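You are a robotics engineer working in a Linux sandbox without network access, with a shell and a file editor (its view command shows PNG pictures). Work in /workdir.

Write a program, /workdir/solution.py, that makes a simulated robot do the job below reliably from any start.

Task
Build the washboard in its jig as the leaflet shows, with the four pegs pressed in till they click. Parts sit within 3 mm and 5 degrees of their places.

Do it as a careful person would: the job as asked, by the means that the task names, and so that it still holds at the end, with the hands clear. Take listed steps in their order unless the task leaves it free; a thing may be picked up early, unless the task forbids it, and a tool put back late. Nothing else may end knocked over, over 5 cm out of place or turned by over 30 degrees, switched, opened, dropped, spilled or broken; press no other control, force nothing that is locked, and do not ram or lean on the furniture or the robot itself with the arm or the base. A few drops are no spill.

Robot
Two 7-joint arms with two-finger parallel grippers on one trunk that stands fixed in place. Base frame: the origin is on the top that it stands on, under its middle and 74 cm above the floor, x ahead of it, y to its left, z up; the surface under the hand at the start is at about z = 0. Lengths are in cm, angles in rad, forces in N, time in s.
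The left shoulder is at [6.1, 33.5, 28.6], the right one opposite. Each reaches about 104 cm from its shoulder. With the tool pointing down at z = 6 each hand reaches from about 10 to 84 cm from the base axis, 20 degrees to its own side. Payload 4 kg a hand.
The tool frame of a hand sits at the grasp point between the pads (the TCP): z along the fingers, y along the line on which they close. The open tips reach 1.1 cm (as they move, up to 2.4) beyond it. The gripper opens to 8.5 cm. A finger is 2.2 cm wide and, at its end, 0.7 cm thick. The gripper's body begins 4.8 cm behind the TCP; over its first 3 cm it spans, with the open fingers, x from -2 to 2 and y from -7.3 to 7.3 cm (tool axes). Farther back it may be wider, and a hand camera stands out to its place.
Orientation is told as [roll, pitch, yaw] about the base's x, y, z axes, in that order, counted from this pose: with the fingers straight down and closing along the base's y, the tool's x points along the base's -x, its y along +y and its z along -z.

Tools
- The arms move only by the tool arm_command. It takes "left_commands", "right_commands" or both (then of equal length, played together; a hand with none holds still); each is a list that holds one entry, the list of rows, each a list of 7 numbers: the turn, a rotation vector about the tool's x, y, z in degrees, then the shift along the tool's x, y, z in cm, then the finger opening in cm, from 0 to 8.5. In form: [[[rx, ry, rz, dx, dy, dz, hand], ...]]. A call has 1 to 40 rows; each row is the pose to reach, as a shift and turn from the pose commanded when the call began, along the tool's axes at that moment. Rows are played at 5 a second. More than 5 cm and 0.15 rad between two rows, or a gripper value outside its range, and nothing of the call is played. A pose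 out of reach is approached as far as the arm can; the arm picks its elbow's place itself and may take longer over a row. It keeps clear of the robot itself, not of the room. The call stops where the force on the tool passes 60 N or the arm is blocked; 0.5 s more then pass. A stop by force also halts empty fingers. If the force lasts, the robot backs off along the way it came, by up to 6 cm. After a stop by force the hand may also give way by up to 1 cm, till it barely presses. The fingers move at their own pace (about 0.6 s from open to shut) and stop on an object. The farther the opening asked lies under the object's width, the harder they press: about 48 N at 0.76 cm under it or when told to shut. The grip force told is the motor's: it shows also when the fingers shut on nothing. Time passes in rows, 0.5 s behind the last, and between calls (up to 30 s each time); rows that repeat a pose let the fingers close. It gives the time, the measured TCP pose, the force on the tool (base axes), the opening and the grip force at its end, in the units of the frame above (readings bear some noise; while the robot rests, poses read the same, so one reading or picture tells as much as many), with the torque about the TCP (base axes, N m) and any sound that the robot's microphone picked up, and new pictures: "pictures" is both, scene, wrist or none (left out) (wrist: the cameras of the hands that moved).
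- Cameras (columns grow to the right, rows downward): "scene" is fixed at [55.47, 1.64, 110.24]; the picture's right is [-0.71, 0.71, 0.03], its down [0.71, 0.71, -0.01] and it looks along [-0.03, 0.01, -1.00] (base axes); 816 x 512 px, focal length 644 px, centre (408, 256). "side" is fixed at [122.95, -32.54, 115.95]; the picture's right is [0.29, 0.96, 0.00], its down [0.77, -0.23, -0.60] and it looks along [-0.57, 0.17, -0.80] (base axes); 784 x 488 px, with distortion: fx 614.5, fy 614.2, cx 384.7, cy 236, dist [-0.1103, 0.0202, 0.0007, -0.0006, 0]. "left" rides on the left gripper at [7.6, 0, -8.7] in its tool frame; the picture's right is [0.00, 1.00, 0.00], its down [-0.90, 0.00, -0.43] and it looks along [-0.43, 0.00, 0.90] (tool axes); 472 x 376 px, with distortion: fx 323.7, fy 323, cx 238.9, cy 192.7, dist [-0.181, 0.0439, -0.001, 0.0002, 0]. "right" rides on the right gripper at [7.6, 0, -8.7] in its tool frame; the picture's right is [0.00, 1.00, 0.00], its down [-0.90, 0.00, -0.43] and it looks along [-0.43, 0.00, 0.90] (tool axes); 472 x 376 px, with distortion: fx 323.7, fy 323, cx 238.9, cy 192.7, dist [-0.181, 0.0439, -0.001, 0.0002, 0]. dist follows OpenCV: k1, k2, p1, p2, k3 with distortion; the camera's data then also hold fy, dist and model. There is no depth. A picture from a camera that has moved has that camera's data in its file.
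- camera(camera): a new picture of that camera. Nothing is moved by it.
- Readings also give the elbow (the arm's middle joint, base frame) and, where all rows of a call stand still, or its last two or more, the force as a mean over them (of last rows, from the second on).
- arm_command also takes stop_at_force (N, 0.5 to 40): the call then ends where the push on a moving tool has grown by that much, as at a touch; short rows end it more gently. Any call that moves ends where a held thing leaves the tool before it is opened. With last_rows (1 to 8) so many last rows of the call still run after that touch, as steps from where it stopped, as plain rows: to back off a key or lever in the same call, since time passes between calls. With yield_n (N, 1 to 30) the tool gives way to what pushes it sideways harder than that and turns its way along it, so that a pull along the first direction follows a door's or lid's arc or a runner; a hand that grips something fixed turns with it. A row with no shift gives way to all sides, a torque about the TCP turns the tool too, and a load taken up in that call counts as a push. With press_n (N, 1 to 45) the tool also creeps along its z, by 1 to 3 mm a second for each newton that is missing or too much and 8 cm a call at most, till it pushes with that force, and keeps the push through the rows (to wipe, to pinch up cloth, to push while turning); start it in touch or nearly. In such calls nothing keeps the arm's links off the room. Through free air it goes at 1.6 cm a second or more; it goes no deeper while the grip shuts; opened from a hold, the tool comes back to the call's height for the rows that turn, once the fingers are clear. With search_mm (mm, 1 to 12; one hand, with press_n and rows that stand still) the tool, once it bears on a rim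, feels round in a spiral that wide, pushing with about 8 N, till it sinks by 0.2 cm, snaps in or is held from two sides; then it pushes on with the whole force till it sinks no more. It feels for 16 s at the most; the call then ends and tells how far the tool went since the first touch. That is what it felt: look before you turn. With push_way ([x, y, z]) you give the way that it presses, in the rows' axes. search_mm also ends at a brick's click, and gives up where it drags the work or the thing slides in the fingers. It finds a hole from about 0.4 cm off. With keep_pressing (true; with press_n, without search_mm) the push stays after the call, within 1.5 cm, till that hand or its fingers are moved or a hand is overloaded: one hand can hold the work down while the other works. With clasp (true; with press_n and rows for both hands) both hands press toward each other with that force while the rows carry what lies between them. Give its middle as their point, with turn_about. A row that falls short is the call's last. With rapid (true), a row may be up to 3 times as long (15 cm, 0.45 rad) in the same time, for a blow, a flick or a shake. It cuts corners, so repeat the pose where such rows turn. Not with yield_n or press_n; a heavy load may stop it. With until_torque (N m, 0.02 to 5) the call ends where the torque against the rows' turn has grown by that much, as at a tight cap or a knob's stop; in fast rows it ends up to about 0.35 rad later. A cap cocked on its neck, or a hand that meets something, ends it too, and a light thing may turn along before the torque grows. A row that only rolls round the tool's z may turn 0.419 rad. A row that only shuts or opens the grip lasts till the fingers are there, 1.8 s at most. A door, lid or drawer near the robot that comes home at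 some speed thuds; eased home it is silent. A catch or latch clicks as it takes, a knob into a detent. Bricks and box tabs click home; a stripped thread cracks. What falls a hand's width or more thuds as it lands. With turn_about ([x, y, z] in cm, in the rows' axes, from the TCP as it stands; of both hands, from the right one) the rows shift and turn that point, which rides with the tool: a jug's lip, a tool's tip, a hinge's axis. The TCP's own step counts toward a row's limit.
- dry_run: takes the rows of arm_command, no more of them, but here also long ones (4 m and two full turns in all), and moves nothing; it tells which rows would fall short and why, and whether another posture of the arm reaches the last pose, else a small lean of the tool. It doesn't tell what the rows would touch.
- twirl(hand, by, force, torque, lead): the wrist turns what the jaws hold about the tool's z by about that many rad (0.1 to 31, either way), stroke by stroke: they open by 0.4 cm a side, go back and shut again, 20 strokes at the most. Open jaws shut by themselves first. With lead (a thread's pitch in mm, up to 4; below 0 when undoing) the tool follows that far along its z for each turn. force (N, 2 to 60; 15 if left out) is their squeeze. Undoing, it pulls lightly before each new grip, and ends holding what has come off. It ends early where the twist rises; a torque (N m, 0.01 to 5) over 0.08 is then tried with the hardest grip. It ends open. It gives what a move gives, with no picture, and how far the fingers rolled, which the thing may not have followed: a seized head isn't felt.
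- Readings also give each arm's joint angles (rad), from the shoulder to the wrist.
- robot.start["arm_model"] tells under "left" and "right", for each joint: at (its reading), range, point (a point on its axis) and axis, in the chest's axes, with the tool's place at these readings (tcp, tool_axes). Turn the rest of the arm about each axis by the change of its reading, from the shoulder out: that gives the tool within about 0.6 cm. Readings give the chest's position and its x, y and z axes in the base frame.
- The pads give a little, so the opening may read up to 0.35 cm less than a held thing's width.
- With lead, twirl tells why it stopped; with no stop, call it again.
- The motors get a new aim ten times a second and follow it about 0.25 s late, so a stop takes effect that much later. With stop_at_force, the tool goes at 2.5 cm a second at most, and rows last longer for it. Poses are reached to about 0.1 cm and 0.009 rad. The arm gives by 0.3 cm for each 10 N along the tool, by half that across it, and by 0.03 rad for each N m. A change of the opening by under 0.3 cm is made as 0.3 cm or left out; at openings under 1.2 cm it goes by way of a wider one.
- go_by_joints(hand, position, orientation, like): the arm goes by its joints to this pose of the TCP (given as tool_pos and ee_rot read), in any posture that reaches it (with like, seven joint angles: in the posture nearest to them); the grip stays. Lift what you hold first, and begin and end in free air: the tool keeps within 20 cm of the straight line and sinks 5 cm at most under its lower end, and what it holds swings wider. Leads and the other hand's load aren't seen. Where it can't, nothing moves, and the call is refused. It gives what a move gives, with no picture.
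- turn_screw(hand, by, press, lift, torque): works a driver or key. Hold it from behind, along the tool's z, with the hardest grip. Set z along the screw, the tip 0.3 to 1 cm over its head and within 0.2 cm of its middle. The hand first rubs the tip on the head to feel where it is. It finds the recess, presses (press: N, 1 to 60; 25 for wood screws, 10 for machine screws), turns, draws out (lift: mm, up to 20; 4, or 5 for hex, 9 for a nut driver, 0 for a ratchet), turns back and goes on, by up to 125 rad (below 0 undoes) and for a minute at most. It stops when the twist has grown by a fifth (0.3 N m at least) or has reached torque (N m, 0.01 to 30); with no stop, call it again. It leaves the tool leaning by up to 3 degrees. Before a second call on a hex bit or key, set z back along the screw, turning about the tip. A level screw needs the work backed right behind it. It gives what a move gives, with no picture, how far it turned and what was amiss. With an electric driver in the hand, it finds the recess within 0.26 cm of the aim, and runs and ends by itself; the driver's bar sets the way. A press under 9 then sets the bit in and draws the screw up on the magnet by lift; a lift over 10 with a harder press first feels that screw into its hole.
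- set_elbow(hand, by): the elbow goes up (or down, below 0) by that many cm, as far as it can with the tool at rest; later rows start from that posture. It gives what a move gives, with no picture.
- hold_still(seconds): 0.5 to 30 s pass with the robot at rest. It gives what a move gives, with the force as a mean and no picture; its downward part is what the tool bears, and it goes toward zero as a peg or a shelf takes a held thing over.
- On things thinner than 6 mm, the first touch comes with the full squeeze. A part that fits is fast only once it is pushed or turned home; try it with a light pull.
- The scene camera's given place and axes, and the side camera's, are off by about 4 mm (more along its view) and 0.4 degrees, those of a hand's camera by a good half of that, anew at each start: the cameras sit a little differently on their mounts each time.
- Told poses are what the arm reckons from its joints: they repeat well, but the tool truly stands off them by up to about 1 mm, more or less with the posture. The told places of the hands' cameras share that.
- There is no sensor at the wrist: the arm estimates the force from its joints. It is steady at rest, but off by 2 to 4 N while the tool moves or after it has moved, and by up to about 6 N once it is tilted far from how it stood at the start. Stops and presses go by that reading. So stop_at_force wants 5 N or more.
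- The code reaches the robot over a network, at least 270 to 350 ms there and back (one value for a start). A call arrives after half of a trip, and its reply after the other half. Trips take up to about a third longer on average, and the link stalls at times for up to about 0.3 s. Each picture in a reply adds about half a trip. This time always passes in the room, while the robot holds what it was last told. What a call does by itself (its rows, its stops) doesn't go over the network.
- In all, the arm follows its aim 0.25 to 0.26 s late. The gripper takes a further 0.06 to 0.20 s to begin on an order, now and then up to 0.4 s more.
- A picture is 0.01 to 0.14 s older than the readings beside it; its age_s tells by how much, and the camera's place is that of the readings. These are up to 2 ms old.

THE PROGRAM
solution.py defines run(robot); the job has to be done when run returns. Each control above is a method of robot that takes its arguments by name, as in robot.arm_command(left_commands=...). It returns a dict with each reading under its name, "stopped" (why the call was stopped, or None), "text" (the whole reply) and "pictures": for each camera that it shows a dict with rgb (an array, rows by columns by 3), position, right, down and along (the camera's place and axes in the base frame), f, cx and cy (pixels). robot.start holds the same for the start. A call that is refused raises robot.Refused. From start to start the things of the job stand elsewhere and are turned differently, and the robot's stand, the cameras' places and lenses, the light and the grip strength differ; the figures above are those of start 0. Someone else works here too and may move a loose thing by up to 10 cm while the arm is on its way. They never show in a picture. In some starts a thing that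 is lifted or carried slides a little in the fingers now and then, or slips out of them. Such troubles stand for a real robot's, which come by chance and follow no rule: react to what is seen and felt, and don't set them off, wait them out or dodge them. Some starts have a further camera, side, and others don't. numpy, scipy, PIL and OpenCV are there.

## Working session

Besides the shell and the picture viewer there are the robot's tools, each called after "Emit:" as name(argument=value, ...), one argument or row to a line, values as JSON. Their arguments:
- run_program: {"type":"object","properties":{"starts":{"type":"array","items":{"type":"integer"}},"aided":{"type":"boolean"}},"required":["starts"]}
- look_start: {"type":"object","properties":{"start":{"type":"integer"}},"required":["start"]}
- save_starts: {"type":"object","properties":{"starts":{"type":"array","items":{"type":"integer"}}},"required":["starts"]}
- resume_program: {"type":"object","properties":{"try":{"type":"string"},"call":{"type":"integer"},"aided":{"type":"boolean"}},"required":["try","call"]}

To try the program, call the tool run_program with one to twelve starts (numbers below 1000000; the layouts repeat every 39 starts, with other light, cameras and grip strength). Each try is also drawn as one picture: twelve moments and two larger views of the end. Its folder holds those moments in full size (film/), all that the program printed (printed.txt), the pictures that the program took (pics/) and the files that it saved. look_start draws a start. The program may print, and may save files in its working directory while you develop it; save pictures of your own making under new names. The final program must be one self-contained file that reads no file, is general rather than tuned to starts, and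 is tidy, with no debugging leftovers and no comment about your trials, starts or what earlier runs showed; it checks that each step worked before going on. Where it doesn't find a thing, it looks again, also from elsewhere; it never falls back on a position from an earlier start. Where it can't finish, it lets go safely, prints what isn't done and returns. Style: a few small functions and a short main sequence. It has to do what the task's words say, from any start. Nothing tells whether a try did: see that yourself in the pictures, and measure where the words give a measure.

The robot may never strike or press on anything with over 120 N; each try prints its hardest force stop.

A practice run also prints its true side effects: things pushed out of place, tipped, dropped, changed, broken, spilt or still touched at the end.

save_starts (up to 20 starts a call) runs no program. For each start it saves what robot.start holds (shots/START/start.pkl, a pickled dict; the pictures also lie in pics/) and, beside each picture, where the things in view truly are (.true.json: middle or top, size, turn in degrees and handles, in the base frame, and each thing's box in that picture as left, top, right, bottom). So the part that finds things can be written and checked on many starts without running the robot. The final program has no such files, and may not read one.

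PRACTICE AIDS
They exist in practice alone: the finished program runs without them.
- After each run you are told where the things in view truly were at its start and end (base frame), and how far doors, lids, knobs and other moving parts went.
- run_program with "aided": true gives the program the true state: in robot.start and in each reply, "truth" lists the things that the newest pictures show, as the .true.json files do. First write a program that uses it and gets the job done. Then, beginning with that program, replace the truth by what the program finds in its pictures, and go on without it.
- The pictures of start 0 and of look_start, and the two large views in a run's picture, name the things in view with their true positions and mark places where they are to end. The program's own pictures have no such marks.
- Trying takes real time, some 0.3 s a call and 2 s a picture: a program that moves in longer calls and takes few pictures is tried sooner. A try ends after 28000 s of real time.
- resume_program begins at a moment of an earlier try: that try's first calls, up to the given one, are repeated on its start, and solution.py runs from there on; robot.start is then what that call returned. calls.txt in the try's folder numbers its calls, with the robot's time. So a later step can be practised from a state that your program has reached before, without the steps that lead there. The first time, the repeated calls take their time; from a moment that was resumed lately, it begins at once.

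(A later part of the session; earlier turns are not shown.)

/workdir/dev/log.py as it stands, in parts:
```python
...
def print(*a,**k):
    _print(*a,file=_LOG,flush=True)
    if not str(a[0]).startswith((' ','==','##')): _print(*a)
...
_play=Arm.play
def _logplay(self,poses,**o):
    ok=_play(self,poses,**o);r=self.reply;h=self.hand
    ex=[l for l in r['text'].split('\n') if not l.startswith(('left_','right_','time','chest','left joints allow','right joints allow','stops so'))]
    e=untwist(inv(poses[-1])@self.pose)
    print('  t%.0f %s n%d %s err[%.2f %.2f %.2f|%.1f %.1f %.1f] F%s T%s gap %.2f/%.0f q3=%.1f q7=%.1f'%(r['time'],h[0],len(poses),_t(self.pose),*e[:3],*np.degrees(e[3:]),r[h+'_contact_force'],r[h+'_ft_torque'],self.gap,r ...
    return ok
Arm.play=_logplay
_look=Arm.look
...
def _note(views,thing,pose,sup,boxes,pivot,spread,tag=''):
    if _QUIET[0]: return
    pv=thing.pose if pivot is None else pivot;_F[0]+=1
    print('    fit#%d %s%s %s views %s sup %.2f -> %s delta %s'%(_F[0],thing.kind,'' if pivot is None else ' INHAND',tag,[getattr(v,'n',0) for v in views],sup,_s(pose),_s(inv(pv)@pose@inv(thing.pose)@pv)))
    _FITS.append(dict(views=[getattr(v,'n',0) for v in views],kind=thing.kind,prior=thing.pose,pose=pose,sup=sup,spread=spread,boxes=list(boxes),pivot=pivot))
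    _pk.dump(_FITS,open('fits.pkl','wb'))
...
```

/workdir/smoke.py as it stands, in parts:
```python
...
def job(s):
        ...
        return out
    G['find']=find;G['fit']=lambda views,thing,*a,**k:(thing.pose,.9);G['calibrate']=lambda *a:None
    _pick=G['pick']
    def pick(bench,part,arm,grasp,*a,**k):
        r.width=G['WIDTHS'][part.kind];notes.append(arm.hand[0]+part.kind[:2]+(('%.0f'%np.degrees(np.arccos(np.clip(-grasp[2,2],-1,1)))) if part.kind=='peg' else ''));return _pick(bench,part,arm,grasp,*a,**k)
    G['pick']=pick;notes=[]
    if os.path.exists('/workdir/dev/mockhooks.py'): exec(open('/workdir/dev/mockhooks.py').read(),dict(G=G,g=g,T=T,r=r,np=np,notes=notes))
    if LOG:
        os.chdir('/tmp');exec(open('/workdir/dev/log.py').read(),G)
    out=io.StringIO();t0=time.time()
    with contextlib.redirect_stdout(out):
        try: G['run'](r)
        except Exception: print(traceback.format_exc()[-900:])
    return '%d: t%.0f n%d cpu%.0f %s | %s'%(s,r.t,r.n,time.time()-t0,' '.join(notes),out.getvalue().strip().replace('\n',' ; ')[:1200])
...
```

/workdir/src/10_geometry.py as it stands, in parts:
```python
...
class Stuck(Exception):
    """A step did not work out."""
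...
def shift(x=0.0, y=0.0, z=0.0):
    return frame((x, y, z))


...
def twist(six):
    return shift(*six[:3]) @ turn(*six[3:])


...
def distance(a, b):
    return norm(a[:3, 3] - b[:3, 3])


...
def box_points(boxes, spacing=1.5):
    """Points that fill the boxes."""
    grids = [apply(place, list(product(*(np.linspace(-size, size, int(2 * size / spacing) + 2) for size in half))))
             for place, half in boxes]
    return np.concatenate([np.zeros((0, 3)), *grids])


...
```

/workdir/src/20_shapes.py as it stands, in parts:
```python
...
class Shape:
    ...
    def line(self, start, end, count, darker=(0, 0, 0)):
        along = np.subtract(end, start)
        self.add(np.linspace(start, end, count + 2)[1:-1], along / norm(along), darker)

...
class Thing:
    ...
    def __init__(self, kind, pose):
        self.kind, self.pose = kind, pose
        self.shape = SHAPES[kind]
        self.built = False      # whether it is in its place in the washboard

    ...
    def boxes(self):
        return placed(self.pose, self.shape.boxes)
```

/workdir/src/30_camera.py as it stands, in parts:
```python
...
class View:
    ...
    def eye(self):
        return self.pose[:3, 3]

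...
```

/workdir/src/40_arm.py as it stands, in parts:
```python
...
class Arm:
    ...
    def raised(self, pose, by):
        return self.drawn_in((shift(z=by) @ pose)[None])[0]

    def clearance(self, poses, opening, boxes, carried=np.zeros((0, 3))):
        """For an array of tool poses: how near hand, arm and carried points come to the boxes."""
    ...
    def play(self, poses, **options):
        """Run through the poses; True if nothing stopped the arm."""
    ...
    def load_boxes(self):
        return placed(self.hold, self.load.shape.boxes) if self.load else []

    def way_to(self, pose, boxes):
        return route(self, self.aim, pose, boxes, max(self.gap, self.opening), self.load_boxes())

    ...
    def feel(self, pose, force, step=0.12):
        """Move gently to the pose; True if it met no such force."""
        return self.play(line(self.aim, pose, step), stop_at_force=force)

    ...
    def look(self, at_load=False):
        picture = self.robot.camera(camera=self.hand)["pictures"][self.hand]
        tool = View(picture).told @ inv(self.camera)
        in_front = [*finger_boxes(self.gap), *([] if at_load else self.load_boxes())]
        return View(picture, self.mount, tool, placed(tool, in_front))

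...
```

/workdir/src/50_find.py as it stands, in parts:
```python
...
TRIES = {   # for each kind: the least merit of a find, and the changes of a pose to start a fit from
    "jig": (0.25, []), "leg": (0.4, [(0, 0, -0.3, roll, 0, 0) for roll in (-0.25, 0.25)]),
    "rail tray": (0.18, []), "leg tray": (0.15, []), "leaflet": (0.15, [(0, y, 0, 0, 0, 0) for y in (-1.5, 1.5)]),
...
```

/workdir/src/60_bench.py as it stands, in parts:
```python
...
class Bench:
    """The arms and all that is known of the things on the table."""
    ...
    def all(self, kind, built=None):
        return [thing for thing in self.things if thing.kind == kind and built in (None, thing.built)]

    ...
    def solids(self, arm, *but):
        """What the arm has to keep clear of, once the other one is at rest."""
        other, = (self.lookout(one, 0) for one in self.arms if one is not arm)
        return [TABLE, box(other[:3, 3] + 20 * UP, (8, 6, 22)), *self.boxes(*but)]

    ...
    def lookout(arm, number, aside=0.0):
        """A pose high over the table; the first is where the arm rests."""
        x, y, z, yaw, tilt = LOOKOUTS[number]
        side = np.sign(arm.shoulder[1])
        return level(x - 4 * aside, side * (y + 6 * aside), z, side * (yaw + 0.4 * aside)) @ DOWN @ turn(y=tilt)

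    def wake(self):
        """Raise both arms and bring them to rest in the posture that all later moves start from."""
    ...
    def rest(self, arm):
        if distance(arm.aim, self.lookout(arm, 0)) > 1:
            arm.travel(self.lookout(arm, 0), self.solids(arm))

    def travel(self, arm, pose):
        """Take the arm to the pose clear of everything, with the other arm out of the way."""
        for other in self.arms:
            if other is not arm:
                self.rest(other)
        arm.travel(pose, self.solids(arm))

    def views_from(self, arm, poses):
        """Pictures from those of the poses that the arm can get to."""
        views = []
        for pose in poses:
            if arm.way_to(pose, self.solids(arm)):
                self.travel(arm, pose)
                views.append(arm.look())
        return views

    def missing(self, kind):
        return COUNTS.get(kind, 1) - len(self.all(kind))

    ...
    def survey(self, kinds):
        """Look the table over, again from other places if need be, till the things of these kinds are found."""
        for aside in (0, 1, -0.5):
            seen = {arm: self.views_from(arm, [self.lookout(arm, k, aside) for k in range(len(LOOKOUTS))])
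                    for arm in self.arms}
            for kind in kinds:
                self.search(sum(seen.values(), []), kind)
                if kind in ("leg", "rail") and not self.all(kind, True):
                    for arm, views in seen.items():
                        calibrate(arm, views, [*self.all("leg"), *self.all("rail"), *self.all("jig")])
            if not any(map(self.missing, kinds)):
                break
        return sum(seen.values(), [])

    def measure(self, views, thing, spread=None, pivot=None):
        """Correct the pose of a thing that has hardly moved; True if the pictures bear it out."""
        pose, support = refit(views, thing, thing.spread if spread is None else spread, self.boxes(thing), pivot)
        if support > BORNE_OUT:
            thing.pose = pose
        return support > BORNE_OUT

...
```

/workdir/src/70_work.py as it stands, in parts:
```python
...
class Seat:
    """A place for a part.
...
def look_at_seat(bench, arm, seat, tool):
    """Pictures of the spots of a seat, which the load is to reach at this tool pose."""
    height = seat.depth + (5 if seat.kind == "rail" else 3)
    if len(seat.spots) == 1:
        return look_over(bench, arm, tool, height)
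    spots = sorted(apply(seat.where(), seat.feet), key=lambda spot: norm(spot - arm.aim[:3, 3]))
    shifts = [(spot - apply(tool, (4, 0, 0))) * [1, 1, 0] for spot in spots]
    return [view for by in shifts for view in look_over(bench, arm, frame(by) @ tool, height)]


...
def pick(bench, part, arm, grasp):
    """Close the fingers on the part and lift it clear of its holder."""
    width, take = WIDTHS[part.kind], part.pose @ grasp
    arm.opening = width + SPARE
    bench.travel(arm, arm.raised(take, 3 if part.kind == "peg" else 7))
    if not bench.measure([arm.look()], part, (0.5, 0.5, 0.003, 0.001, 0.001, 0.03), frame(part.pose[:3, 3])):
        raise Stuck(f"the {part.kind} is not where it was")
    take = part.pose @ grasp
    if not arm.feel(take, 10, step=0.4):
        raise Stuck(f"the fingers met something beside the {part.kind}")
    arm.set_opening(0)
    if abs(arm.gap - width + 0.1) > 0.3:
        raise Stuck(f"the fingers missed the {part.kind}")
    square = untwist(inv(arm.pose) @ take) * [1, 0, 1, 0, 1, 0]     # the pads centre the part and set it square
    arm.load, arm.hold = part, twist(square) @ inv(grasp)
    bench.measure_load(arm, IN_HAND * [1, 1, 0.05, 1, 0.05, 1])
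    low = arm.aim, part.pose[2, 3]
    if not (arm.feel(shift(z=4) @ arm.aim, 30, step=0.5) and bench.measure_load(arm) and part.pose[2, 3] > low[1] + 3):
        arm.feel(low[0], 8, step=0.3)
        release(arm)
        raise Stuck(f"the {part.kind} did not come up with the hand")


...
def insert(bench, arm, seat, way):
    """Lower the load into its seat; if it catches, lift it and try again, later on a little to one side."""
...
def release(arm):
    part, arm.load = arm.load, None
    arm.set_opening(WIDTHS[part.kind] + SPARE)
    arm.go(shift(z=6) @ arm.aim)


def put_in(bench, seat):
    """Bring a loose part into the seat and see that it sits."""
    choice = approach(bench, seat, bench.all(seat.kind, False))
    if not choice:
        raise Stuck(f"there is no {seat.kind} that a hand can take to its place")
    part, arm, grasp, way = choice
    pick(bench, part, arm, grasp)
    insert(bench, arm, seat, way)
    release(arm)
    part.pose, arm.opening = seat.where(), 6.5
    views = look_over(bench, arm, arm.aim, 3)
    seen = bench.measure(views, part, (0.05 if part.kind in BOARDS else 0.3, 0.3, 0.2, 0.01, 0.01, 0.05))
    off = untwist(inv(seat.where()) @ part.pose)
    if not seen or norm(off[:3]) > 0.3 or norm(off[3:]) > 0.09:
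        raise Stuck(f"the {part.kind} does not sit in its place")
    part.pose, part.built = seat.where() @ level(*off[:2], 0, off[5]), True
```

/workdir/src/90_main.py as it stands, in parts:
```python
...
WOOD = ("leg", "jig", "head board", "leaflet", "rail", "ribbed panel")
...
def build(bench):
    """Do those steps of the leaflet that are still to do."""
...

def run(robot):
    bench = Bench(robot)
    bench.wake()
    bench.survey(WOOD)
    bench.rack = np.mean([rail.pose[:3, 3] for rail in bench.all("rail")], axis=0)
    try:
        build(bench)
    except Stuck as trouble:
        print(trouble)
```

View /workdir/v/a.png

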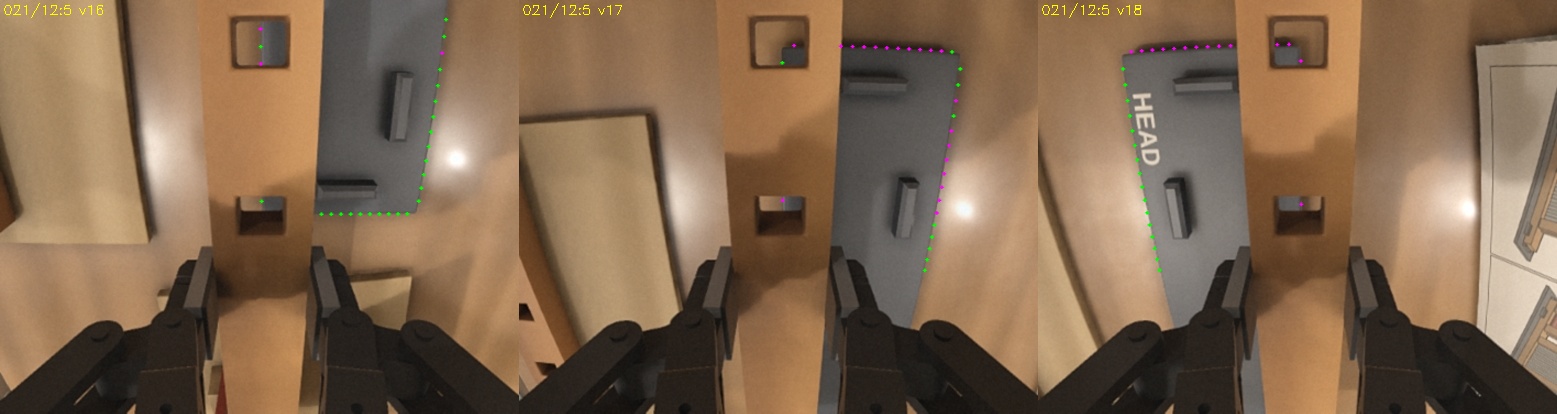

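View /workdir/runs/021_start6/film.png

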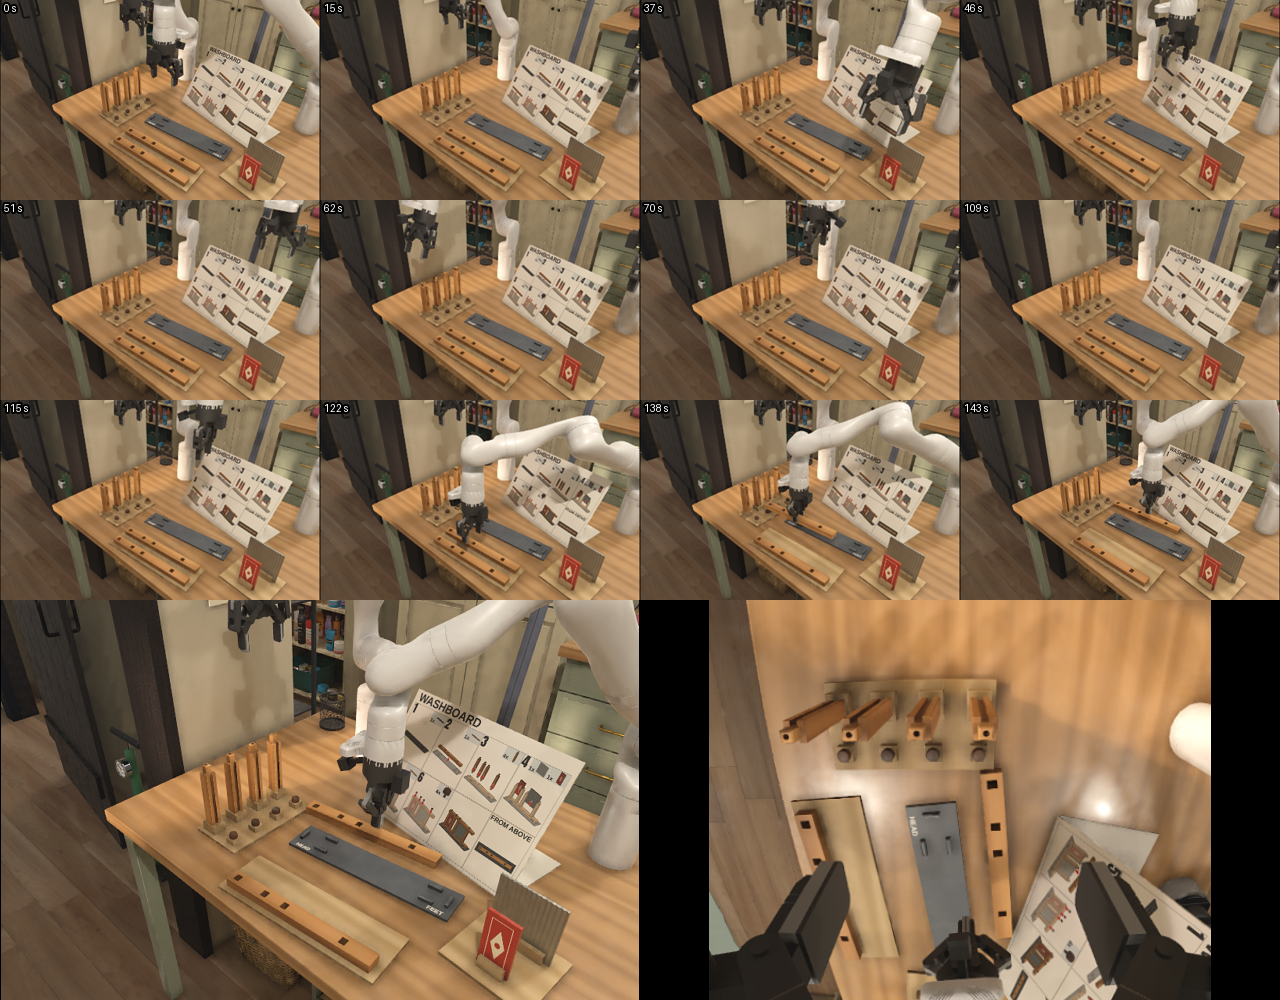

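```bash
cd /workdir
python3 - <<'E'
def sub(f,a,b,n=1):
    s=open(f).read();assert s.count(a)>=1,(f,a);open(f,'w').write(s.replace(a,b) if n==0 else s.replace(a,b,n))
sub('src/60_bench.py','''    def views_from(self, arm, poses):
        """Pictures from those of the poses that the arm can get to."""
        views = []
        for pose in poses:
            if arm.way_to(pose, self.solids(arm)):
                self.travel(arm, pose)
                views.append(arm.look())
        return views
''','''    def views_from(self, arm, poses):
        """Pictures from the poses, or from higher up where something is near; some may be out of reach."""
        views = []
        for pose in poses:
            tries = np.array([arm.raised(pose, by) for by in (0, 3, 6, 10)])
            free = arm.clearance(tries, max(arm.gap, arm.opening), self.solids(arm), box_points(arm.load_boxes())) > 1.2
            if free.any() and arm.way_to(tries[free][0], self.solids(arm)):
                self.travel(arm, tries[free][0])
                views.append(arm.look())
        return views
''')
sub('src/70_work.py','    if len(seat.spots) == 1:\n        return look_over','    if len(seat.supports) < 2:\n        return look_over')
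sub('src/60_bench.py','''            for kind in kinds:
''','''            self.things = [thing for thing in self.things if thing.built or thing.kind not in kinds
                           or self.measure(sum(seen.values(), []), thing)]
            for kind in kinds:
''')
sub('src/50_find.py','"leg": (0.4, [(0, 0, -0.3, roll, 0, 0) for roll in (-0.25, 0.25)]),','"leg": (0.4, [(0, 0, -0.3, -0.25, 0, 0), (0, 0, -0.3, 0.25, 0, 0), (0, 0, -0.8, 0, 0, 0)]),')
sub('src/70_work.py','''    arm.load, arm.hold = part, twist(square) @ inv(grasp)
''','''    arm.load, arm.hold, part.source = part, twist(square) @ inv(grasp), part.pose
''')
sub('src/70_work.py','''def put_in(bench, seat):''','''def put_back(bench, arm):
    """Set the load down where it was taken."""
    part = arm.load
    try:
        insert(bench, arm, Seat(part.kind, [], lambda: part.source, [], 2.5 if part.kind != "leg" else 0.5), np.eye(4))
    except Stuck:
        if arm.load:
            arm.feel(shift(z=-box_points(part.boxes())[:, 2].min()) @ arm.aim, 6, step=0.3)
    release(arm)


def put_in(bench, seat):''')
sub('src/20_shapes.py','''        self.built = False ''','''        self.source = pose      # where it was last picked up
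        self.built = False ''')
s=open('src/90_main.py').read()
s=s[:s.index('def run(robot)')]+'''def back_off(bench):
    """Put back what a hand holds, and bring both arms to rest."""
    for arm in bench.arms:
        if arm.load:
            put_back(bench, arm)
        if distance(arm.aim, bench.lookout(arm, 0)) > 1:
            arm.opening = max(arm.gap, arm.opening)
            arm.play(line(arm.aim, arm.raised(arm.aim, max(0, 30 - arm.aim[2, 3])), 2))
            bench.rest(arm)


def run(robot):
    bench = Bench(robot)
    bench.wake()
    for _ in range(4):
        try:
            bench.things = [thing for thing in bench.things if thing.built or thing.kind != "peg"]
            bench.survey(WOOD)
            if any(map(bench.missing, WOOD)):
                raise Stuck(f"not found: {[kind for kind in WOOD if bench.missing(kind)]}")
            if not bench.all("rail", True):
                bench.rack = np.mean([rail.pose[:3, 3] for rail in bench.all("rail")], axis=0)
            build(bench)
            break
        except Stuck as trouble:
            print(trouble)
            back_off(bench)
    back_off(bench)
'''
open('src/90_main.py','w').write(s)
sub('dev/log.py','''    ok=_play(self,poses,**o);r=self.reply;h=self.hand''','''    try: ok=_play(self,poses,**o)
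    except Stuck as e: ok=e
    r=self.reply;h=self.hand''')
sub('dev/log.py',"""[:400])
    return ok""","""[:400])
    if isinstance(ok,Stuck): raise ok
    return ok""")
sub('dev/log.py',"'' if pivot is None else ' INHAND'","' INHAND' if pivot is getattr(views[0] if views else None,'tool',0) else ''")
E
python3 smoke.py log 12 2>&1 | cut -c1-400 & python3 smoke.py 11 2>&1 | cut -c1-400; wait; ./build.sh dev/log.py
```

```text
11: t1387 n655 cpu19 lle rra rra rra rra lhe lri rle rpe30 rpe75 rpe75 | there is no peg that a hand can take ; there is no peg that a hand can take ; there is no peg that a hand can take ; there is no peg that a hand can take
12: t1067 n529 cpu48 lle rra rra rra rra lhe lri rle rpe0 rpe0 rpe30 rpe30 | 
1462 solution.py
```

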